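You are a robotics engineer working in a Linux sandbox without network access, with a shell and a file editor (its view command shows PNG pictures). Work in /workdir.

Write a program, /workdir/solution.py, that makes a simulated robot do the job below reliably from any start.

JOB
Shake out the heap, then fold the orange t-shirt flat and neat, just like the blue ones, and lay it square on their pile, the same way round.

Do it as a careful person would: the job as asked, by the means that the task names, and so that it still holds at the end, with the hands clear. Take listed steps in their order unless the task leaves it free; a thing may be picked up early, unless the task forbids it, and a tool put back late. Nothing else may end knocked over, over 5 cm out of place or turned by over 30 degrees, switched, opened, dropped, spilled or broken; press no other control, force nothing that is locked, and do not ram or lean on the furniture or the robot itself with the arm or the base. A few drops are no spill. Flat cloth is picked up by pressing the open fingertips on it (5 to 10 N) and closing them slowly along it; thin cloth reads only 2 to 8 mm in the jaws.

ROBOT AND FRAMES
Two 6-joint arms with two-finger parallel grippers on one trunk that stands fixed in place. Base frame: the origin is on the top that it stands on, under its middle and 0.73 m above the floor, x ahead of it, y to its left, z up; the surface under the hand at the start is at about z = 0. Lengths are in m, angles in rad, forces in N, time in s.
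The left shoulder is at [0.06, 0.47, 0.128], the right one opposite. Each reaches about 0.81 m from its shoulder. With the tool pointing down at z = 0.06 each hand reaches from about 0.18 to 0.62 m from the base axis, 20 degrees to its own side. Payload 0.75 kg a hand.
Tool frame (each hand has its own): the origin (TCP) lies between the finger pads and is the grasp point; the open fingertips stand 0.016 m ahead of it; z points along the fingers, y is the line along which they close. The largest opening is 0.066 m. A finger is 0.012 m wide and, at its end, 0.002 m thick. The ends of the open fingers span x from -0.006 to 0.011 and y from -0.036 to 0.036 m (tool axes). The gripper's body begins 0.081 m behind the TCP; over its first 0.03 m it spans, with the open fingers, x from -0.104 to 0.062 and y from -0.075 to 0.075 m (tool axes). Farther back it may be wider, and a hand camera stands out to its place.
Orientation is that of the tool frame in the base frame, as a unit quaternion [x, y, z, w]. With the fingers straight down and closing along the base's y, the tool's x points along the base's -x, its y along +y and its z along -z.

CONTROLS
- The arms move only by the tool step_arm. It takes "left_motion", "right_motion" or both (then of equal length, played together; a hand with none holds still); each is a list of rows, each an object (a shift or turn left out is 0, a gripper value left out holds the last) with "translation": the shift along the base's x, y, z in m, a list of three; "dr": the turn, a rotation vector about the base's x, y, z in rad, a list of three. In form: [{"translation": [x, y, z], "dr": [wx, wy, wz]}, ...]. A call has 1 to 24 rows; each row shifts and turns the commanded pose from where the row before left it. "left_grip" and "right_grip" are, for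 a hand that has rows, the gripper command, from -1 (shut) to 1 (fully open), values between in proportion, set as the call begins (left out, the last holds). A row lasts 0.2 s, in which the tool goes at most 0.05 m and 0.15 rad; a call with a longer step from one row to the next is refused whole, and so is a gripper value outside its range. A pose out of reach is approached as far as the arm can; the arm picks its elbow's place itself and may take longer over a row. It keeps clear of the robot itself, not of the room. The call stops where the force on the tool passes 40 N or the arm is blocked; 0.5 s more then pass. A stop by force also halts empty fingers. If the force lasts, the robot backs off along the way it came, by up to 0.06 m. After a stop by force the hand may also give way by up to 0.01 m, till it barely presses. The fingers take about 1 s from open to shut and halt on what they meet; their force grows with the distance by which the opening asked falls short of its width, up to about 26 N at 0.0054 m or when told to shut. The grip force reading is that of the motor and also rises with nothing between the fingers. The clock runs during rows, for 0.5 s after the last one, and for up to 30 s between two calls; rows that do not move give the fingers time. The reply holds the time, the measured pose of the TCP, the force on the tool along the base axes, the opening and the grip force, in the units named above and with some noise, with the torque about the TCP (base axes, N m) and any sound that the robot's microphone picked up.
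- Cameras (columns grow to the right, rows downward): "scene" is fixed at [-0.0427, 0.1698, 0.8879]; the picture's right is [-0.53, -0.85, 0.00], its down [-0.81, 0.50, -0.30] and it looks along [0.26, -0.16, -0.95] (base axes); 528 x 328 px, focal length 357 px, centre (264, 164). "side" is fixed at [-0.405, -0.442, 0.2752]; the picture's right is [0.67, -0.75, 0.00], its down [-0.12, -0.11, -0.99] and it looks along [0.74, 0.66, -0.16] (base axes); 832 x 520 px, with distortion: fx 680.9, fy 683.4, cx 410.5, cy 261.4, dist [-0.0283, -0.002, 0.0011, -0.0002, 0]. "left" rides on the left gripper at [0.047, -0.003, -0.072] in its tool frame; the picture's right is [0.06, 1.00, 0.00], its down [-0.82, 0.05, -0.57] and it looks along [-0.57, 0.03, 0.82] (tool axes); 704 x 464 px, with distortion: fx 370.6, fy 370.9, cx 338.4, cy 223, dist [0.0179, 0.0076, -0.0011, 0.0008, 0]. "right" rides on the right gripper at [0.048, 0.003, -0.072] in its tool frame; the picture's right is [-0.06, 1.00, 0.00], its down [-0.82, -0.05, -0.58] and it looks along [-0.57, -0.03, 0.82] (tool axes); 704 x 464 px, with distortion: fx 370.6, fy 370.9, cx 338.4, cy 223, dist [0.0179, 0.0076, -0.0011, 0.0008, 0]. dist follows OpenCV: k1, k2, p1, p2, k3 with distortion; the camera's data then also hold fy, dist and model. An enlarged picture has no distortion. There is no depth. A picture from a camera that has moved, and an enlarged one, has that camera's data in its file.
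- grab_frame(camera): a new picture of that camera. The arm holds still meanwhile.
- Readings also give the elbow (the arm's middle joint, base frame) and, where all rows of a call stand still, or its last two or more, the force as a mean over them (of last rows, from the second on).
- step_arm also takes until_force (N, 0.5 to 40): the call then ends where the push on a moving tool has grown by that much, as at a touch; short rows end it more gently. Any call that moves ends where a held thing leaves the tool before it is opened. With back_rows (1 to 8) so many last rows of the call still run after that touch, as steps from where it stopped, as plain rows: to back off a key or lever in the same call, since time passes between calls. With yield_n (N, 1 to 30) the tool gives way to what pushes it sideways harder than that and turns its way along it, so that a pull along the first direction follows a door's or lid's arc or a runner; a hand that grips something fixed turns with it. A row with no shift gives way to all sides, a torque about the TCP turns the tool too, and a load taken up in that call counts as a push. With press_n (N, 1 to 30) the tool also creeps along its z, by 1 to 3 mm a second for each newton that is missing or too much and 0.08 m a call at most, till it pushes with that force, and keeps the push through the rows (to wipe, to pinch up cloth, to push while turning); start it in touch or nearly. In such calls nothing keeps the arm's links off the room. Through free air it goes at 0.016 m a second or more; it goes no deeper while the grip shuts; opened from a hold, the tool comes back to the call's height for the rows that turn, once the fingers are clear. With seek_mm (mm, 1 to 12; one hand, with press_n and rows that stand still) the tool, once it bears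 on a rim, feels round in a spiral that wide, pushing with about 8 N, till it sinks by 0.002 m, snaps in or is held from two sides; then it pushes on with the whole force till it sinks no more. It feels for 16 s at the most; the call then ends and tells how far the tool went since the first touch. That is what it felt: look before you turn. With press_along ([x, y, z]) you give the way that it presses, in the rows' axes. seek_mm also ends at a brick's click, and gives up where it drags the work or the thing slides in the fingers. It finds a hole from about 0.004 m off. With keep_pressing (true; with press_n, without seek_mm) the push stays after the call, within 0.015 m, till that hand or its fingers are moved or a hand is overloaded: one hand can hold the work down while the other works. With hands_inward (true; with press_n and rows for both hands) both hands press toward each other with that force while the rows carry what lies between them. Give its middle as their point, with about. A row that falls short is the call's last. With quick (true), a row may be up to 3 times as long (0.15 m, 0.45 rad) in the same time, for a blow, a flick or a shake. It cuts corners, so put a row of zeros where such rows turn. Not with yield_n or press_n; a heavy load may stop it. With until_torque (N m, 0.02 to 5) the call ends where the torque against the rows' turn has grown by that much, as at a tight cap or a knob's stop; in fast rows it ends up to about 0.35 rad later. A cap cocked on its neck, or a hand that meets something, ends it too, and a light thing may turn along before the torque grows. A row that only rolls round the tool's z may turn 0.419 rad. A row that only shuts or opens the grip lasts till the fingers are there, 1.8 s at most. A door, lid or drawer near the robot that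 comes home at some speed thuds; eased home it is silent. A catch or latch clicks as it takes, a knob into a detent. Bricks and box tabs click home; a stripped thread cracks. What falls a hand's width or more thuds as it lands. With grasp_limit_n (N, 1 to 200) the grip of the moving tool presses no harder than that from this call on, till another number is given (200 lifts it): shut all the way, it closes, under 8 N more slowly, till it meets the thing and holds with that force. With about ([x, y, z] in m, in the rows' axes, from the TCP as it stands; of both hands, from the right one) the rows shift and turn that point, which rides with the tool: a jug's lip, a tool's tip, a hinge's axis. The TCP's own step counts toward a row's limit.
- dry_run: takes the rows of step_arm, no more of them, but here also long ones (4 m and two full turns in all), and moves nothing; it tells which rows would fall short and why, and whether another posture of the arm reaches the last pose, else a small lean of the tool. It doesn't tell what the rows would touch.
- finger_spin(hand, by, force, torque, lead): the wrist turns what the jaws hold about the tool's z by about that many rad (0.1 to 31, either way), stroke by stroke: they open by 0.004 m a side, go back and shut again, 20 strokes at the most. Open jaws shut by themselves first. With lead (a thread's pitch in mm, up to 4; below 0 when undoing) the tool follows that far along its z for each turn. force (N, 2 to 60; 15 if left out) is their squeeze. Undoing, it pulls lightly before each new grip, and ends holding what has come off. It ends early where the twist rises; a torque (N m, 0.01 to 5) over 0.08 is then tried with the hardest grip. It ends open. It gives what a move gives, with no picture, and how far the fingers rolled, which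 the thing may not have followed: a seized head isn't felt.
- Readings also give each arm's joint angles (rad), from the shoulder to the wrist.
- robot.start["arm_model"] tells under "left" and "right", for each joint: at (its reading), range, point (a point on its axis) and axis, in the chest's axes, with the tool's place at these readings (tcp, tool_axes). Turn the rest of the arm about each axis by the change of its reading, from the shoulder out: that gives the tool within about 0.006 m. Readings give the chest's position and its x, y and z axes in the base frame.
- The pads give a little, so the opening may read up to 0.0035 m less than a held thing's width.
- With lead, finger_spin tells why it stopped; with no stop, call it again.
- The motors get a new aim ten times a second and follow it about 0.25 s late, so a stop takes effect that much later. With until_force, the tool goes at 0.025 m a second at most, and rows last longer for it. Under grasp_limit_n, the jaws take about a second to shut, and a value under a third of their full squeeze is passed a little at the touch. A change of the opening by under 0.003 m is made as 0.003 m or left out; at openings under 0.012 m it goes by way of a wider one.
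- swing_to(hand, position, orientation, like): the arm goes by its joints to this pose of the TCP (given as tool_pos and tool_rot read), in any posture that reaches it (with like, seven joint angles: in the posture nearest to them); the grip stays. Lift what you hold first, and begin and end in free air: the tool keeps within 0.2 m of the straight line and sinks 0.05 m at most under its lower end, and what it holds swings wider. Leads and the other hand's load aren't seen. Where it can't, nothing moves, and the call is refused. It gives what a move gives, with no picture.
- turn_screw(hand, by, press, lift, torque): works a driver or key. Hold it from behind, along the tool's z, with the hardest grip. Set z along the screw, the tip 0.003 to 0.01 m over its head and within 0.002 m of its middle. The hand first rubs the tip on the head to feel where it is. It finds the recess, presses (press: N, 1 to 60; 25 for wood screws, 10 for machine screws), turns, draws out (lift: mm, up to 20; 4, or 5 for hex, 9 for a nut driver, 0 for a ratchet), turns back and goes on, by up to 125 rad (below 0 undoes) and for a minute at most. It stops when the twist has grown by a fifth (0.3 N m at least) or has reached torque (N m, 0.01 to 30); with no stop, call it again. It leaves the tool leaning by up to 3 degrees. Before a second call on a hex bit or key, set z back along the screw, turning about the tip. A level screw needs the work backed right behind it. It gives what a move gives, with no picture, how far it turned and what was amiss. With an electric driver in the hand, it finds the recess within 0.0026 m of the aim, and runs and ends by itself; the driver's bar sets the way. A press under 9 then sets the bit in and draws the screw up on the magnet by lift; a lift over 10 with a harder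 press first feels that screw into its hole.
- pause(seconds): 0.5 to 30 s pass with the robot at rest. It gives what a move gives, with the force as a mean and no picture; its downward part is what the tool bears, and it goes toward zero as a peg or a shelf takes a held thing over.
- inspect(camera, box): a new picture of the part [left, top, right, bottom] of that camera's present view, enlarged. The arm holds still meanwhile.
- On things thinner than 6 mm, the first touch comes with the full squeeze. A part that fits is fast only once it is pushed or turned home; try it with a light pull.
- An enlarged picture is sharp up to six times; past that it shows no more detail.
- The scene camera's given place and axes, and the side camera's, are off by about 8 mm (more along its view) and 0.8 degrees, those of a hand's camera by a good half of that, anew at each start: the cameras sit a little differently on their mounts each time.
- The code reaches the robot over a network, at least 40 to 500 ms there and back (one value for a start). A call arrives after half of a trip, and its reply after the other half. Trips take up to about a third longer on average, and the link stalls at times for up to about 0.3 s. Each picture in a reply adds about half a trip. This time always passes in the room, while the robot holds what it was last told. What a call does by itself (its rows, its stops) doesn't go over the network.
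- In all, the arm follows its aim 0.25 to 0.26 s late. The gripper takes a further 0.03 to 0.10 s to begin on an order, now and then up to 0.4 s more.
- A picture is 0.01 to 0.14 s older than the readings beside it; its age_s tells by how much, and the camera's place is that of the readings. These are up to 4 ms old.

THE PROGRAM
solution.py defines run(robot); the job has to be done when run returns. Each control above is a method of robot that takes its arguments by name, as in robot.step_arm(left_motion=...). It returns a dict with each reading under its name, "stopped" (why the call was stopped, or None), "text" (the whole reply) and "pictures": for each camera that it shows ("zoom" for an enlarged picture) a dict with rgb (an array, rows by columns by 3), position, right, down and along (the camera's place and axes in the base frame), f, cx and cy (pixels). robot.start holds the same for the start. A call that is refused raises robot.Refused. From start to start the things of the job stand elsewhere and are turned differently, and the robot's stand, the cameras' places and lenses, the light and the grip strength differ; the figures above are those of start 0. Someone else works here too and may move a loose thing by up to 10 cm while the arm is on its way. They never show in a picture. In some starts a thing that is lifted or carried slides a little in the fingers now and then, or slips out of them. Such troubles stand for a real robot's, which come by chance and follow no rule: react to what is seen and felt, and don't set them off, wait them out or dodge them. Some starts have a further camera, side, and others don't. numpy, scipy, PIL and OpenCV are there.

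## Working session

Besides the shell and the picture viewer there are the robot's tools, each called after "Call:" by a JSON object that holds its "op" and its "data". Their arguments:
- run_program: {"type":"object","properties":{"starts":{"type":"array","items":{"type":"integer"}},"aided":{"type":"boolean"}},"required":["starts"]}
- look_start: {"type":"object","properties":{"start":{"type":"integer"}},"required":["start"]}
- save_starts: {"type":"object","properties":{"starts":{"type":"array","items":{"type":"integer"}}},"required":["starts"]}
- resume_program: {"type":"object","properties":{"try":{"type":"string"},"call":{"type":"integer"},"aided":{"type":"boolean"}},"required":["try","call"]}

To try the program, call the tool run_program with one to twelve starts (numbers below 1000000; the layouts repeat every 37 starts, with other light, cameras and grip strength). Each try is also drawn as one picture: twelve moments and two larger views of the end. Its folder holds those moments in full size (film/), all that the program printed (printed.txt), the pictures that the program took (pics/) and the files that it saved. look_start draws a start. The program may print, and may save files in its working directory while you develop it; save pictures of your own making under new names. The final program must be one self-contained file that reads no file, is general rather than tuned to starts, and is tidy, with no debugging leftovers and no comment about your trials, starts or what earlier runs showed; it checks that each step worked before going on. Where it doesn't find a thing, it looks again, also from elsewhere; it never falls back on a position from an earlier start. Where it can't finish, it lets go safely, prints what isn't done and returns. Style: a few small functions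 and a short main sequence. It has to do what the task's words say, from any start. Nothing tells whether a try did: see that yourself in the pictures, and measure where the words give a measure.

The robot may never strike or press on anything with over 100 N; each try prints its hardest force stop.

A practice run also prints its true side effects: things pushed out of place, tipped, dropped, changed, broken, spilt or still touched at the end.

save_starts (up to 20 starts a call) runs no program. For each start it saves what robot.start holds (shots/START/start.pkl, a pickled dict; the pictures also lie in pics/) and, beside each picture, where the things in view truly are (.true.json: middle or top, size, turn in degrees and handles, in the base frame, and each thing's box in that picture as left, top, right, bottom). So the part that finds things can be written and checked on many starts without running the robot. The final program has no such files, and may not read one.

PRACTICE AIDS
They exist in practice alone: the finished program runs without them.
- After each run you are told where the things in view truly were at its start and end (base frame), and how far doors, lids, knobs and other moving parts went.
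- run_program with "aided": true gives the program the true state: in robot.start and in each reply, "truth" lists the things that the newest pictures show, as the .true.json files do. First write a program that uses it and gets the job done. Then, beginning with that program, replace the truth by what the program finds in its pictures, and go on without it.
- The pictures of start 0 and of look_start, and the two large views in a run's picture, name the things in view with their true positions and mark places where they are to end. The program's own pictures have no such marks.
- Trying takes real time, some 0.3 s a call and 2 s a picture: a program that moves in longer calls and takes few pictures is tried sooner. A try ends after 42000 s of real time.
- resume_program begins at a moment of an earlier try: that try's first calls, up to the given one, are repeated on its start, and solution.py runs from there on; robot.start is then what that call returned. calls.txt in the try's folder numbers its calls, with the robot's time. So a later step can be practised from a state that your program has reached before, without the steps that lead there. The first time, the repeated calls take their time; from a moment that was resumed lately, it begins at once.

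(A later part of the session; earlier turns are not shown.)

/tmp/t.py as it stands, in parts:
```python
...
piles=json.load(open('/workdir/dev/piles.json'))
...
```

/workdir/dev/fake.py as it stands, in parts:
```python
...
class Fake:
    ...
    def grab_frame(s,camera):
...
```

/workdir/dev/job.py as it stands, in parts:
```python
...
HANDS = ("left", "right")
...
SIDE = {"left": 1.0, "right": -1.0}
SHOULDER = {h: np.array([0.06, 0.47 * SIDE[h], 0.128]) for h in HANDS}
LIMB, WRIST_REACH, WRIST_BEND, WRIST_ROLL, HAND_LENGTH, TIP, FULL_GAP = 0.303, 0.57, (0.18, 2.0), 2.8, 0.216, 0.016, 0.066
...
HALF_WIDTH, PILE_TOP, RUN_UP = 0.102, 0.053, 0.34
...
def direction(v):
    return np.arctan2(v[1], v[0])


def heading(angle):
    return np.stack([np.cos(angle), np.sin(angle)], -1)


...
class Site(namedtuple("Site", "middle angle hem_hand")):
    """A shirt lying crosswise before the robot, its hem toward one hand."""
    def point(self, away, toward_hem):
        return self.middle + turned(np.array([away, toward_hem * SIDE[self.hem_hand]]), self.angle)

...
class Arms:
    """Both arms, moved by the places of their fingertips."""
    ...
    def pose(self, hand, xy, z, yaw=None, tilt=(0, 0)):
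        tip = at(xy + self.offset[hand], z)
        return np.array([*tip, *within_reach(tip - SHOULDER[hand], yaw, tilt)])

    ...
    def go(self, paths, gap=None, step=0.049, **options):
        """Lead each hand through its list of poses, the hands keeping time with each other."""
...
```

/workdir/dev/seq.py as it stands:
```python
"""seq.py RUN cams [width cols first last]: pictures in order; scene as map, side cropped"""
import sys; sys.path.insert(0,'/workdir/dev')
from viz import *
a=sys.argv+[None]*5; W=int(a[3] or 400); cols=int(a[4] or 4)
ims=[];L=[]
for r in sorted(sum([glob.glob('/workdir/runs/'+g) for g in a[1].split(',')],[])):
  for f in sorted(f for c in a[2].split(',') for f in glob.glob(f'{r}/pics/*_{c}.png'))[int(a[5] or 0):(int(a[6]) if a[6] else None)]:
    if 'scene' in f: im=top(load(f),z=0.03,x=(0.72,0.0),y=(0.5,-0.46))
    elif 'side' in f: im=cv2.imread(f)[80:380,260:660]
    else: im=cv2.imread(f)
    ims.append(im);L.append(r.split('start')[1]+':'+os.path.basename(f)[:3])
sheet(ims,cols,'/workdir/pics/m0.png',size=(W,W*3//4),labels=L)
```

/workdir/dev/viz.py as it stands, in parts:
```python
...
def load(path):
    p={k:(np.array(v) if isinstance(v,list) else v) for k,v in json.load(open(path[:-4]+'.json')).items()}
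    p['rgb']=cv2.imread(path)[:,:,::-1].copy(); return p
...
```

```bash
cd /workdir; cat dev/viz.py; for r in 012 017 021 025 028; do echo $r: $(ls runs/${r}_start0/pics/*.png | xargs -n1 basename | tr '\n' ' '); done; ls runs/017_start0 runs/017_start0/film; rm -f pics/m0.png; python3 dev/seq.py '017*' scene,side 400 4 -12
```

```text
import numpy as np, cv2, pickle, json, glob, os
np.set_printoptions(precision=4,suppress=True,linewidth=160)
def project(p,P):
    d=np.asarray(P,float)-p['position']; z=np.maximum(d@p['along'],1e-3); x=d@p['right']/z; y=d@p['down']/z
    if 'dist' in p:
        k1,k2,p1,p2,k3=p['dist']; r=np.minimum(x*x+y*y,4); k=1+r*(k1+r*(k2+r*k3))
        x,y=x*k+2*p1*x*y+p2*(r+2*x*x),y*k+p1*(r+2*y*y)+2*p2*x*y
    return np.stack([p['cx']+p['f']*x,p['cy']+p.get('fy',p['f'])*y],-1)
def top(p,z=0,x=(0.75,-0.15),y=(0.55,-0.5),res=0.0015):
    X,Y=np.meshgrid(np.arange(x[0],x[1],-res),np.arange(y[0],y[1],-res),indexing='ij')
    uv=project(p,np.stack([X,Y,0*X+z],-1)).astype('f4')-0.5
    return cv2.remap(np.ascontiguousarray(p['rgb'][:,:,::-1]),uv[...,0],uv[...,1],cv2.INTER_LINEAR)
def load(path):
    p={k:(np.array(v) if isinstance(v,list) else v) for k,v in json.load(open(path[:-4]+'.json')).items()}
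    p['rgb']=cv2.imread(path)[:,:,::-1].copy(); return p
def sheet(ims,cols,out='pics/m0.png',size=None,labels=None):
    size=size or ims[0].shape[1::-1]
    ims=[cv2.resize(i if i.ndim==3 else cv2.cvtColor(i,cv2.COLOR_GRAY2BGR),size,interpolation=cv2.INTER_AREA) for i in ims]
    for i,l in zip(ims,labels or []): cv2.putText(i,str(l),(4,16),0,0.5,(0,0,0),3); cv2.putText(i,str(l),(4,16),0,0.5,(0,255,255),1)
    ims+= [0*ims[0]]*(-len(ims)%cols)
    cv2.imwrite(out,np.vstack([np.hstack(ims[i:i+cols]) for i in range(0,len(ims),cols)]))
012: 065_scene.png 067_left.png 068_right.png 076_scene.png 078_right.png 079_left.png 084_side.png 085_scene.png 087_side.png 088_scene.png 090_side.png 091_scene.png 093_side.png 094_scene.png
017: 083_scene.png 085_left.png 086_right.png 093_scene.png 095_left.png 096_right.png 100_side.png 101_scene.png 104_side.png 105_scene.png 107_side.png 108_scene.png 110_side.png 111_scene.png
021: 096_scene.png 098_left.png 099_right.png 103_side.png 104_scene.png 106_side.png 107_scene.png 109_side.png 110_scene.png 112_side.png 113_scene.png
025: 084_scene.png 086_left.png 087_right.png 094_scene.png 096_left.png 097_right.png 103_left.png 109_left.png 114_side.png 115_scene.png 117_scene.png 119_left.png 120_right.png 123_side.png 124_scene.png 126_side.png 127_scene.png 129_side.png 130_scene.png 132_side.png 133_scene.png
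028: 084_scene.png 086_left.png 087_right.png 094_side.png 095_scene.png 097_scene.png
runs/017_start0:
calls.txt
film
film.png
log.txt
pics
printed.txt
solution.py

runs/017_start0/film:
00_80s.png
01_92s.png
02_99s.png
03_113s.png
04_130s.png
05_139s.png
06_155s.png
07_166s.png
08_177s.png
09_186s.png
10_191s.png
11_196s.png
```

View /workdir/pics/m0.png

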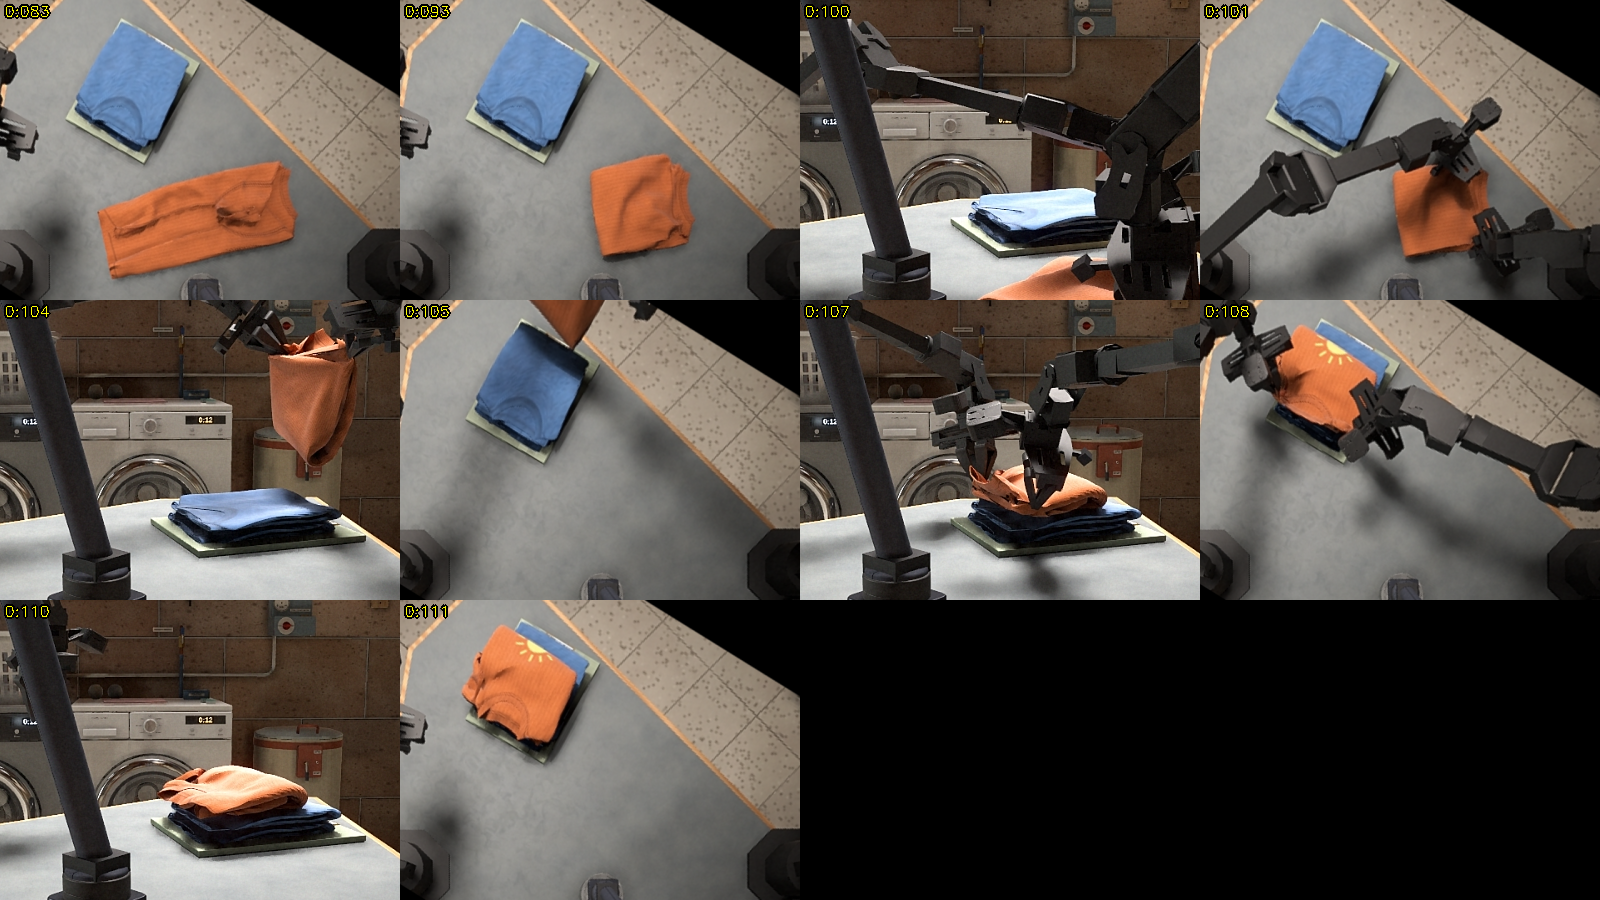

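```bash
cd /workdir; sed -n '/^def box_of/,/^def main/p' dev/job_v2_openhang.py; echo ==========; sed -n '/^def corner(/,/^def main/p' dev/job_v5_open2.py; dev/lg 017_start0 200 | tail -22; rm -f pics/m0.png; python3 dev/seq.py '025*' scene 400 4 0 4
```

```text
def box_of(mask, site):
    """The rectangle that the mask covers, as a site turned about like the given one, and its half sizes."""
    points = GRID[mask]
    angles = site.angle + np.arange(-0.4, 0.4, 0.01)
    bounds = np.array([np.percentile(turned(points, -a), (3, 97), 0) for a in angles])
    best = np.argmin(np.ptp(bounds, axis=1).prod(1))
    return Site(turned(bounds[best].mean(0), angles[best]), angles[best], site.hem_hand), np.ptp(bounds[best], axis=0) / 1.88


def corner_grip(hand, across, turn, tilt=0.35):
    """Yaw and tilt of a hand on an edge that runs along across from the right hand; turn grows to pi as the cloth turns over."""
    return across - np.pi / 2 - SIDE[hand] * turn, -SIDE[hand] * tilt * heading(across)


def fold_in_half(arms, table, site):
    near, far = site.hem_hand, OTHER[site.hem_hand]
    cloth, _ = table.look()
    site, (width, length) = box_of(cloth, site)
    note("box", site, 2 * width, 2 * length)
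    across = site.angle + np.pi * (near == "left")
    spots = {h: (table.hold_near(cloth, h, site.point(a, length), 0.009)[0], *corner_grip(h, across, 0.9, 0.2))
             for h, a in ((near, -width), (far, width))}
    require(arms.take(spots, cloth, 0.04), "the hem could not be picked up")
    held = {h: site.local(arms.tip(h)[:2]) for h in HANDS}
    pull = np.clip(reach(near, site.point(width, -0.19) + arms.offset[near]) - 0.65, 0, 0.77 - reach(far, arms.tip(far)[:2] + arms.offset[far]))
    note("held", held, "pull", pull)
    paths = {}
    for h, (a, b) in held.items():
        paths[h] = [arms.pose(h, site.point(a, b + pull), 0.05, *corner_grip(h, across, 0.9 if h == near else -0.3, 0.2))]
        for t in np.linspace(0, np.pi, 7)[2:]:
            xy = site.point(a, pull + np.interp(np.cos(t), (-1, 1), (0.018 - length, b)))
            paths[h].append(arms.pose(h, xy, 0.025 + 0.14 * np.sin(t), *corner_grip(h, across, 0.6 + t / 2, 0.15 if h == near else 0.35)))
    arms.carry(paths)
    look(arms)
    arms.let_go()
    return site._replace(middle=site.point(0, pull))


def lay_on_pile(arms, table, site, pile):
    """Lift the shirt by its shoulders, which turns its front up, and draw it onto the pile."""
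    cloth, _ = table.look()
    site, (width, length) = box_of(cloth, site)
    note("box", site, 2 * width, 2 * length)
    across = site.angle + np.pi * (site.hem_hand == "right")

    def spots(inside, back):
        return {h: (site.point(0, back - length) + SIDE[h] * (width - inside) * heading(across), *corner_grip(h, across, 0.35, 0.2)) for h in HANDS}
    arms.hover(spots(-0.025, 0.09), 0.048, 0.01)
    for h, (xy, *_) in spots(0, 0.08).items():
        arms.sight(h, xy, abs(site.local(GRID)[..., 0]) < width, 0.04)
    require(arms.pinch(spots(0.016, 0.038)), "the folded shirt could not be picked up")
    look(arms)
    span = norm(arms.tip("left") - arms.tip("right")) / 2

    def lead(way, **options):
        arms.carry({h: [arms.pose(h, (x, y) + SIDE[h] * span * heading(angle), z, *corner_grip(h, angle, turn, 0.45))
                        for x, y, z, angle, turn in way] for h in HANDS}, **options)
    arm = pile.point(-span, -0.083) + arms.offset["right"] - SHOULDER["right"][:2]
    short = max(0, norm(arm) - FARTHEST) * heading(direction(arm))
    note("span", span, "short", short)
    lifted, over = [*site.point(0.05, length - 0.04), 0.3, across, 1.5], [*pile.point(0, 0.115) - short, 0.3, pile.angle, 1.6]
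    lead([[*site.point(0, -0.03), 0.14, across, 1], *np.linspace(lifted, over, 5)])
    look(arms)
    lead([[*pile.point(0, b) - short, PILE_TOP + z, pile.angle, turn] for b, z, turn in ((0.115, 0.2, 1.6), (0, 0.105, 2), (-0.083, 0.02, 2.8))], step=0.035)
    look(arms)
    if short.any():
        arms.let_go(["right"])
        arms.carry({"left": [moved(arms.aim["left"], short)]}, step=0.015)
    arms.let_go()


FARTHEST = 0.795


def look(arms): pass


def main(robot):
==========
def corner(cloth, site, side, end, inside=(0, 0)):
    """The spot, in the site's axes, that lies so far inside one side and one end of the cloth."""
    a, b = (site.local(GRID[cloth]) * (side, end)).T
    edge = np.percentile(a[abs(np.percentile(b, 97) - 0.03 - b) < 0.015], 98) + 0.004
    return (np.array([edge, np.percentile(b[abs(edge - 0.025 - a) < 0.01], 99.5) + 0.002]) - inside) * (side, end)


def corner_grip(hand, across, turn, tilt=0.35):
    """Yaw and tilt of a hand on an edge that runs along across from the right hand; turn grows to pi as the cloth turns over."""
    return across - np.pi / 2 - SIDE[hand] * turn, -SIDE[hand] * tilt * heading(across)


def fold_in_half(arms, table, site):
    near, far = site.hem_hand, OTHER[site.hem_hand]
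    cloth, _ = table.look()
    across = site.angle + np.pi * (near == "left")
    spots = {h: (site.point(*corner(cloth, site, side, 1, (0.017, 0.012))), *corner_grip(h, across, 1.1, 0.2)) for h, side in ((near, -1), (far, 1))}
    require(arms.take(spots, cloth, 0.04), "the hem could not be picked up")
    paths = {}
    for h, side in (near, -1), (far, 1):
        start, end = site.local(arms.tip(h)[:2]), corner(cloth, site, side, -1, (0.022, 0.032))
        note("hem", h, start, end)
        paths[h] = [arms.pose(h, site.point(*start), 0.05, *corner_grip(h, across, 1.1 if h == near else -0.3, 0.2))]
        for t in np.linspace(0, np.pi, 7)[2:]:
            xy = site.point(*start + (end - start) * np.sin(t / 2) ** 2)
            paths[h].append(arms.pose(h, xy, 0.025 + 0.14 * np.sin(t), *corner_grip(h, across, 0.6 + t / 2, 0.15 if h == near else 0.35)))
    arms.carry(paths)
    arms.let_go(brush=site.point(0, -0.035) - site.middle)
    return site


def sides_of(site):
    """Which side of the folded shirt each hand takes, and the heading from the right hand to the left."""
    return {h: SIDE[h] * SIDE[site.hem_hand] for h in HANDS}, site.angle + np.pi * (site.hem_hand == "right")


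def draw_to_middle(arms, table, site):
    """Draw the shirt by its fold until both hands reach its open end well."""
    (cloth, _), (sides, across) = table.look(), sides_of(site)
    spots = {h: (site.point(*corner(cloth, site, side, 1, (0.022, 0.008))), site.angle, -side * (0.3 + 0.2 * side) * heading(site.angle)) for h, side in sides.items()}
    require(arms.take(spots, cloth, 0.04), "the fold could not be picked up")
    way = site.point(0.02, 0.16) - site.middle
    arms.carry({h: [arms.shifted(h, at(way * part, 0.03)) for part in (0.1, 0.5, 1)] for h in HANDS}, step=0.03)
    look(arms)
    arms.let_go()
    return site._replace(middle=site.middle + way)


def take_shoulders(arms, table, site):
    """Pinch all layers at the two corners of the open end; returns the heading from the right hand to the left."""
    (cloth, _), (sides, across) = table.look(), sides_of(site)
    grips = {"left": (site.angle, -0.15 * heading(across)), "right": (across - 0.3, 0.65 * heading(across - 0.3))}
    spots = {h: (site.point(*corner(cloth, site, side, -1, (0.026, 0.015))), *grips[h]) for h, side in sides.items()}
    require(arms.take(spots, cloth, 0.052), "the folded shirt could not be picked up")
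    return across


def lay_on_pile(arms, table, site, pile):
    """Lift the shirt by its open end, which turns its front up, and draw it onto the pile."""
    site = draw_to_middle(arms, table, site)
    across = take_shoulders(arms, table, site)
    look(arms)
    span = norm(arms.tip("left") - arms.tip("right")) - 0.004
    note("span", span)

    def poses(right, angle, lean, roll):
        left = right + span * at(heading(angle), 0)
        return {"left": arms.pose("left", left[:2], left[2], site.angle + angle - across, turned(np.array([-0.1, -0.55 * max(roll, 0)]), angle)),
                "right": arms.pose("right", right[:2], right[2], angle + roll, lean * heading(angle))}

    def lead(way, **options):
        way = [poses(np.array(p[:3]), *p[3:]) for p in way]
        arms.carry({h: [p[h] for p in way] for h in HANDS}, **options)
    held = arms.tip("right")[:2]
    lifted = [*held + site.point(0.06, 0.1) - site.middle, 0.27, across + 0.3, 0.8, 0]
    over = [*pile.point(-0.083, 0.15), 0.3, pile.angle, 1.1, 0]
    lead([[*held + site.point(0.02, 0.02) - site.middle, 0.11, across, 0.65, -0.2], *np.linspace(lifted, over, 5)])
    look(arms)
    lead([[*pile.point(-0.083, b), PILE_TOP + z, pile.angle, 1.05, roll] for b, z, roll in ((0.15, 0.19, 0), (0.03, 0.11, 0.6), (-0.085, 0.022, 1.3))], step=0.035)
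    look(arms)
    arms.let_go(gap=0.025)


FARTHEST = 0.81


def look(arms): pass


def main(robot):
box Site(middle=array([0.1983,0.0218]),angle=(0.266),hem_hand='left') 0.195 0.472
2   t=147.9 L[0.0265,0.2081,0.0941] F[0.9,-0.4,5.0] q=2.8 n=0 g=0.0406 R[0.207,0.1809,0.0672] F[-3.9,-15.3,2.0] q=-0.1 n=0 g=0.0397
sight left [0.064 0.224] [-0.028 -0.004] 0.016
sight right [0.22  0.246] [-0.024 -0.016] 0.143
5  press_n=5 t=151.4 L[0.0348,0.2184,0.0201] F[-1.9,-1.6,5.2] q=2.8 n=0 g=0.0406 R[0.1994,0.2178,0.0308] F[-1.8,-7.7,8.3] q=-0.1 n=0 g=0.0394
6  press_n=5 t=155.1 L[0.035,0.2179,0.0154] F[-0.2,0.4,7.4] q=2.8 n=26 g=0.0019 R[0.2002,0.2188,0.0258] F[2.4,4.9,8.2] q=-0.1 n=26 g=0.0019
held {'left': array([-0.0748, 0.2286]),'right': array([0.0836,0.2097])} pull 0.010
7  t=160.9 L[0.1492,-0.1907,0.0333] F[-2.5,15.6,1.6] q=1.3 n=26 g=0.0012 R[0.317,-0.1699,0.0424] F[3.3,3.9,2.4] q=-2.8 n=26 g=0.0019
8   t=166.5 L[0.2662,0.4108,0.1963] F[6.5,-2.2,-0.7] q=0.0 n=0 g=0.0353 R[0.2698,-0.433,0.1942] F[7.9,2.5,5.0] q=0.0 n=0 g=0.035
box Site(middle=array([ 0.2349,-0.0856]),angle=(0.146),hem_hand='left') 0.223 0.233
10   t=169.8 L[0.3477,-0.066,0.0906] F[-7.9,12.2,-0.1] q=-0.0 n=0 g=0.048 R[0.071,-0.1512,0.1031] F[0.2,1.6,4.5] q=2.8 n=0 g=0.048
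sight left [ 0.351 -0.106] [-0.018  0.   ] 0.052
sight right [ 0.13  -0.138] [-0.03  -0.014] 0.003
13  press_n=5 t=173.5 L[0.3268,-0.1402,0.029] F[-2.2,2.8,11.3] q=-0.0 n=0 g=0.048 R[0.1218,-0.1924,0.0211] F[-3.3,-0.4,12.5] q=2.8 n=1 g=0.048
14  press_n=5 t=176.8 L[0.3224,-0.1424,0.0246] F[3.8,-9.7,10.0] q=-0.0 n=26 g=0.004 R[0.1229,-0.1917,0.0202] F[0.8,-2.2,8.5] q=2.8 n=26 g=0.0047
span 0.093 short [0. 0.]
17  t=183.6 L[0.6044,0.186,0.3059] F[-10.9,0.7,-2.0] q=-1.9 n=26 g=0.0031 R[0.4971,0.0046,0.3036] F[-5.6,-4.9,-3.2] q=-0.2 n=26 g=0.0043
18  t=184.9 L[0.6266,0.2006,0.3056] F[-8.3,0.4,-0.7] q=-1.9 n=26 g=0.0031 R[0.5313,0.0105,0.2981] F[-13.6,-11.2,-5.8] q=-0.4 n=26 g=0.0043
21  t=189.8 L[0.4643,0.2877,0.0826] F[12.2,-8.8,4.9] q=-2.8 n=26 g=0.0025 R[0.3654,0.1034,0.0861] F[-4.6,-11.2,-0.8] q=-1.2 n=26 g=0.0047
24   t=194.8 L[0.2767,0.4201,0.1927] F[9.4,-1.5,1.6] q=-0.0 n=0 g=0.0344 R[0.2667,-0.4315,0.1956] F[8.7,2.5,2.7] q=0.0 n=0 g=0.0347
```

View /workdir/pics/m0.png

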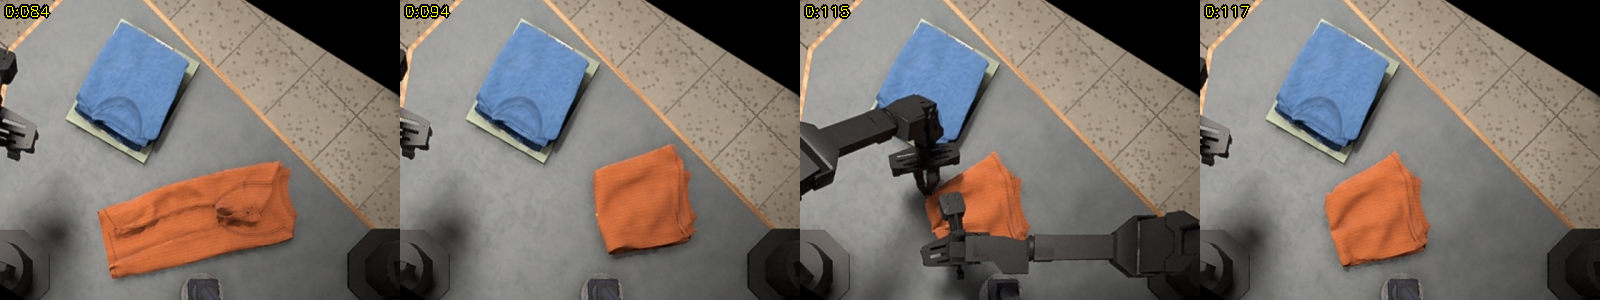

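View /workdir/start0/pics/000_left.png

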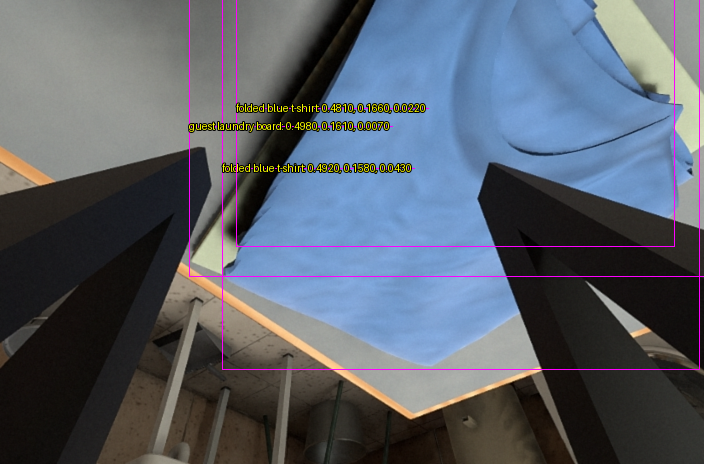

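```bash
cd /workdir; python3 -c "
import json,numpy as np
P=json.load(open('dev/piles.json'))
print(' '.join('%s:%.2f,%.2f,%d'%(k,v[0],v[1],np.degrees(v[2])) for k,v in P.items()))"; ls shots | tr '\n' ' '; cat dev/fake.py; cat dev/brief.py; cat /tmp/t.py; grep -m1 TRUTH runs/028_start0/log.txt
```

```text
0:0.49,0.16,62 1:0.48,0.17,47 2:0.55,0.26,28 3:0.56,0.26,45 4:0.51,0.18,52 5:0.56,0.25,34 6:0.56,0.23,43 7:0.55,0.25,49 8:0.56,0.24,46 9:0.42,0.11,56 10:0.57,0.25,22 11:0.56,0.24,38 12:0.50,0.17,37 13:0.56,0.26,49 14:0.56,0.24,43 15:0.56,0.24,56 16:0.55,0.24,53 17:0.50,0.17,53 18:0.55,0.25,47 19:0.51,0.18,59 20:0.57,0.24,35 21:0.56,0.25,29 22:0.55,0.25,44 23:0.57,0.24,54 24:0.49,0.19,40 25:0.50,0.18,48 26:0.55,0.23,59 27:0.55,0.23,47 28:0.56,0.24,42 29:0.57,0.23,43 30:0.50,0.17,33 31:0.42,0.11,41 32:0.56,0.24,40 33:0.56,0.25,52 34:0.57,0.24,39 35:0.57,0.24,50 36:0.57,0.25,47
0 1 10 11 12 13 14 15 16 17 18 19 2 20 21 22 23 24 25 26 27 28 29 3 30 31 32 33 34 35 36 37 38 39 4 5 6 7 8 9 """Kinematic stand-in with a scripted cloth, only to catch coding errors before a slow run."""
import pickle, json, sys, os, numpy as np, cv2, time
sys.path.insert(0,'/workdir/dev')
from scipy.spatial.transform import Rotation as R
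import job, viz
from job import *
def ik(h,p,r):
    w=np.array(p)-r.apply([0,0,0.2])-SHOULDER[h]; b=np.arctan2(w[1],w[0]); d=norm(w)
    f=np.arctan2(np.hypot(*w[:2]),w[2])+np.arccos(min(1,d/0.606)); z=(R.from_euler('ZY',[b,f]).inv()*r).apply([0,0,1])
    return d,np.arccos(z[2]),np.arctan2(z[1],z[0]),np.hypot(*w[:2])
class Fake:
    class Refused(Exception): pass
    def __init__(s,n):
        s.start=pickle.load(open(f'/workdir/shots/{n}/start.pkl','rb')); s.s=dict(s.start); s.s['text']=''; s.warn=[]; s.trace={h:[] for h in HANDS}
        v=top_view(viz.load(f'/workdir/runs/007_start{n}/pics/002_scene.png')); s.cloth=largest(orange(v)&(GRID[...,0]>-0.03))
        s.bg=cv2.inpaint(v,grown(s.cloth,0.03).astype('u1'),5,cv2.INPAINT_NS); s.bg[~grown(v.any(2),-0.004)]=110; s.v=v
    def step_arm(s,**k):
        s.s=dict(s.s); m=3 if k.get('quick') else 1; ns=set()
        for h in HANDS:
            rows=k.get(h+'_motion')
            if rows is None: assert h+'_grip' not in k; continue
            assert 1<=len(rows)<=24; ns.add(len(rows)); json.dumps(k)
            for r in rows:
                d,w=np.array(r.get('translation',[0,0,0])),np.array(r.get('dr',[0,0,0.]))
                assert norm(d)<=0.05*m and norm(w)<=0.15*m,(d,w)
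                p=s.s[h+'_tool_pos']=(s.s[h+'_tool_pos']+d).round(5).tolist(); rot=R.from_rotvec(w)*R.from_quat(s.s[h+'_tool_rot']); s.s[h+'_tool_rot']=rot.as_quat().tolist()
                dd,pitch,roll,rad=ik(h,p,rot); s.trace[h].append(p); s.roll(h,p,rot)
                if not(0.15<dd<0.602 and pitch<2.15 and (abs(roll)<1.7 and pitch>0.15 or abs(np.sin(roll))*pitch<0.03) and rad>0.04): s.warn.append((s.s['time_s'],h[0],np.round([dd,pitch,roll,rad],2).tolist(),np.round(p,2).tolist()))
            if h+'_grip' in k:
                assert -1<=k[h+'_grip']<=1; s.s[h+'_finger_gap']=max(0.003,(k[h+'_grip']+1)*0.033); s.s[h+'_gripper_force']=26 if k[h+'_grip']==-1 else 0
        assert len(ns)==1; s.s['time_s']=round(s.s['time_s']+0.75+0.2*ns.pop(),1); return s.s
    def roll(s,h,p,r):
        w=np.array(p)-r.apply([0,0,0.2])-SHOULDER[h]; b=np.arctan2(w[1],w[0])
        f=np.arctan2(np.hypot(*w[:2]),w[2])+np.arccos(min(1,norm(w)/0.606)); a,pitch,c=(R.from_euler('ZY',[b,f]).inv()*r).as_euler('ZYZ')
        if pitch<0.1 or abs(a)>2.5: c+=a
        q=np.unwrap([s.s[h+'_joint angles'][6],-SIDE[h]*c])[1]; s.s[h+'_joint angles']=[-SIDE[h]*b,0,0,0,0,0,q]
        if abs(q)>2.97: s.warn.append((s.s['time_s'],h[0],'ROLL',round(q,2)))
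    def grab_frame(s,camera):
        p=dict(s.start['pictures'][camera])
        if camera in HANDS:
            r=R.from_quat(s.s[camera+'_tool_rot'])*R.from_quat(s.start[camera+'_tool_rot']).inv()
            p['position']=s.s[camera+'_tool_pos']+r.apply(p['position']-s.start[camera+'_tool_pos'])
            for a in('right','down','along'): p[a]=r.apply(p[a])
        H,W=p['rgb'].shape[:2]; u,v=np.meshgrid(np.arange(W)+.5,np.arange(H)+.5)
        d=((u-p['cx'])/p['f'])[...,None]*p['right']+((v-p['cy'])/p['f'])[...,None]*p['down']+p['along']
        P=(p['position']+d*((0.005-p['position'][2])/np.minimum(d[...,2:],-1e-3)))[...,:2]-((0.012,-0.008) if camera in HANDS else 0)
        t=s.bg.copy(); t[s.cloth]=(200,100,50); c=((GRID[0,0]-P)/CELL).astype('f4')
        p['rgb']=cv2.remap(t,c[...,1],c[...,0],cv2.INTER_LINEAR,borderMode=cv2.BORDER_REPLICATE); return {'pictures':{camera:p}}
def after(name,fn):
    f=getattr(job,name)
    def w(*a,**k): r=f(*a,**k); fn(*a,**k); return r
    setattr(job,name,w)
def flat(site,rho): 
    th=site.angle+(0 if site.hem_hand=='left' else np.pi); return fit_depth(np.array([*site.middle,th,np.pi if site.hem_hand=='left' else 0,rho]),GRID)>0
def trailed(arms,h,middle,length): arms.robot.cloth=norm((GRID-(middle,-0.08))/(0.07,0.43*length),axis=2)<1
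def laid(arms,ends,far,angle):
    fr=sys._getframe(2)
    if fr.f_code.co_name=='lay_sideways': arms.robot.cloth=flat(fr.f_locals['site'],0.3); return
    H,S=np.array([0.158,0.218]),np.array([-0.25,-0.12]); hh=HANDS[arms.robot.variant]; a,b=arms.tip(hh)[:2],arms.tip(OTHER[hh])[:2]
    if hh=='right': H,S=H*(-1,1),S*(-1,1)
    th=direction(b-a)-direction(S-H); n=heading(direction(S-H)+np.pi/2); n*=np.sign(n[1])
    arms.robot.cloth=fit_depth(np.array([*(a-turned(H,th)),th,direction(n),n@H]),GRID)>0; arms.robot.D=arms.robot.cloth
def folded(arms,site,sign,w=0): arms.robot.cloth=flat(site,0.1)&((GRID-site.middle)@heading(site.angle)<(0.1 if sign>0 else 1)); arms.robot.site=site
after('trail',trailed); after('shake_and_lay',laid); after('fold_side',folded)
if __name__=='__main__':
    ims=[];L=[]
    for i,n in enumerate(sys.argv[1:]):
        log=[]; job.note=lambda *a:log.append(' '.join(map(str,a)))
        f=Fake(int(n.rstrip('lr'))); f.site=Site(np.zeros(2),0,'left'); f.variant=int(n[-1]=='r'); t=time.time(); job.main(f)
        print(n,'t',f.s['time_s'],'cpu',round(time.time()-t),[l for l in log if l.startswith(('SETBACK','site '+HANDS[f.variant]))],len(f.warn),list({w[0]:w for w in f.warn}.values())[:4])
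        open('/tmp/fake.log','w').write('\n'.join(log))
        o=f.v[:,:,::-1].copy()
        for m,c in((f.D,(255,0,255)),(flat(f.site,0.3),(0,255,0))): o[m&~ndimage.binary_erosion(m,iterations=2)]=c
        for h,c in zip(HANDS,((255,255,0),(0,255,255))): cv2.polylines(o,[cells(np.array(f.trace[h])[:,:2])[:,::-1].copy()],False,c,1)
        ims.append(o[110:500]);L.append(n)
    viz.sheet(ims,4,'/workdir/pics/m0.png',size=(385,273),labels=L)
import sys,glob,re,json
for r in sorted(glob.glob('/workdir/runs/'+sys.argv[1])):
    out=[]; last=''; n=0; op=None
    for l in open(r+'/log.txt'):
        l=l.strip()
        if l.startswith('r in rows'): break
        if l.startswith('TRUTH'): op=json.loads(l[6:]).get('lies_open'); continue
        if re.match(r'\d+ [a-z]',l):
            n=l.split()[0]
            if ' t=' in l: last=' '.join(re.findall(r' [wt]=[\d.]+',l))
            if '!!' in l: out.append(f'#{n} !!'+l.split('!!')[1][:110])
            if 'grip=-1.0' in l and re.search(r'g=0\.0( |$)',l): out.append(f'#{n} MISS')
        elif l.startswith(('site','tip','side','span')) and len(sys.argv)<3: pass
        elif l.startswith('sight'):
            v=re.findall(r'-?\d+\.\d*(?:e-?\d+)?',l); out.append(f"{l[6]}({float(v[2])*1000:.0f},{float(v[3])*1000:.0f};{float(v[4])*100:.0f})")
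        elif l.startswith(('fit','laid')): out.append(f'#{n} '+re.sub(r'\[.*\] |squeeze.*','',l)+(f' open={op}' if op else ''))
        else: out.append(f'#{n} '+l[:130])
    print(r.split('/')[-1],last,'|',' '.join(out))
import sys; sys.path.insert(0,'/workdir/dev')
from fake import *
job.note=print
piles=json.load(open('/workdir/dev/piles.json'))
for n,hh,k in((0,'left','0'),(22,'left','10'),(22,'right','3'),(22,'right','23')):
    job.note=lambda *a:0
    f=Fake(n); arms=Arms(f); arms.go({h:[arms.parked(h)] for h in HANDS}); table=Table(f,arms.offset); site=table.sites[hh]; site=site._replace(middle=site.point(0,0.02))
    job.note=lambda *a:print(*a) if a[0] in('held','span') else 0
    q=site.local(GRID); f.cloth=(abs(q[...,0])<0.105)&(abs(q[...,1])<0.233)
    site=fold_in_half(arms,table,site); q=site.local(GRID); f.cloth=(abs(q[...,0])<0.105)&(abs(q[...,1]-0.115)<0.118)
    lay_on_pile(arms,table,site,Site(np.array(piles[k][:2])-(0.012,-0.008),piles[k][2],'right'))
    print(f.s['time_s'],f.warn[:6])
   TRUTH {"centre": [0.188, -0.014, 0.009], "corners": [[0.141, -0.231, 0.011], [0.328, -0.199, 0.009], [0.203, 0.249, 0.005], [0.041, 0.215, 0.002]], "top_z": 0.049, "own_corners": [[0.068, 0.211, 0.007], [0.162, 0.201, 0.024], [0.201, -0.136, 0.029], [0.244, -0.113, 0.011]], "lies_open": 0.51, "neck": [0.252, -0.222, 0.002]}
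```

```bash
cd /workdir; cp dev/job.py dev/job_v7_dprime.py; cat > solution.py <<'E'
import sys; sys.path.insert(0,'/workdir/dev')
from job import *
import json
def run(robot):
    arms=Arms(robot)
    arms.go({h: [arms.pose(h, (0.3, 0.52 * SIDE[h]), 0.24)] for h in HANDS})
    arms.go({'left':[arms.pose('left',(0.28,0.36),0.33,-0.6)]},FULL_GAP,0.09)
    r=robot.grab_frame(camera='left')
    T=[t for t in r['truth'] if 'blue' in t['name']]
    json.dump(T,open('truth.json','w'))
    t=max(T,key=lambda t:t['centre'][2]); c=np.array(t['centre'][:2])
    P=json.load(open('/workdir/dev/piles.json')); x,y,yaw=min(P.values(),key=lambda p:norm(c-p[:2]))
    pile=Site(c,yaw,'right')
    def look(xy,yaw,z):
        arms.go({'left':[arms.pose('left',xy-(z-PILE_TOP)*0.65*heading(yaw),z,yaw)]},FULL_GAP,0.09); robot.grab_frame(camera='left')
    look(c,direction(c-SHOULDER['left'][:2]),0.32)
    look(pile.point(0.107,0.115),yaw-0.8,0.1)
    look(pile.point(0.107,-0.105),yaw+0.8,0.1)
E
```

```text
(no output)
```

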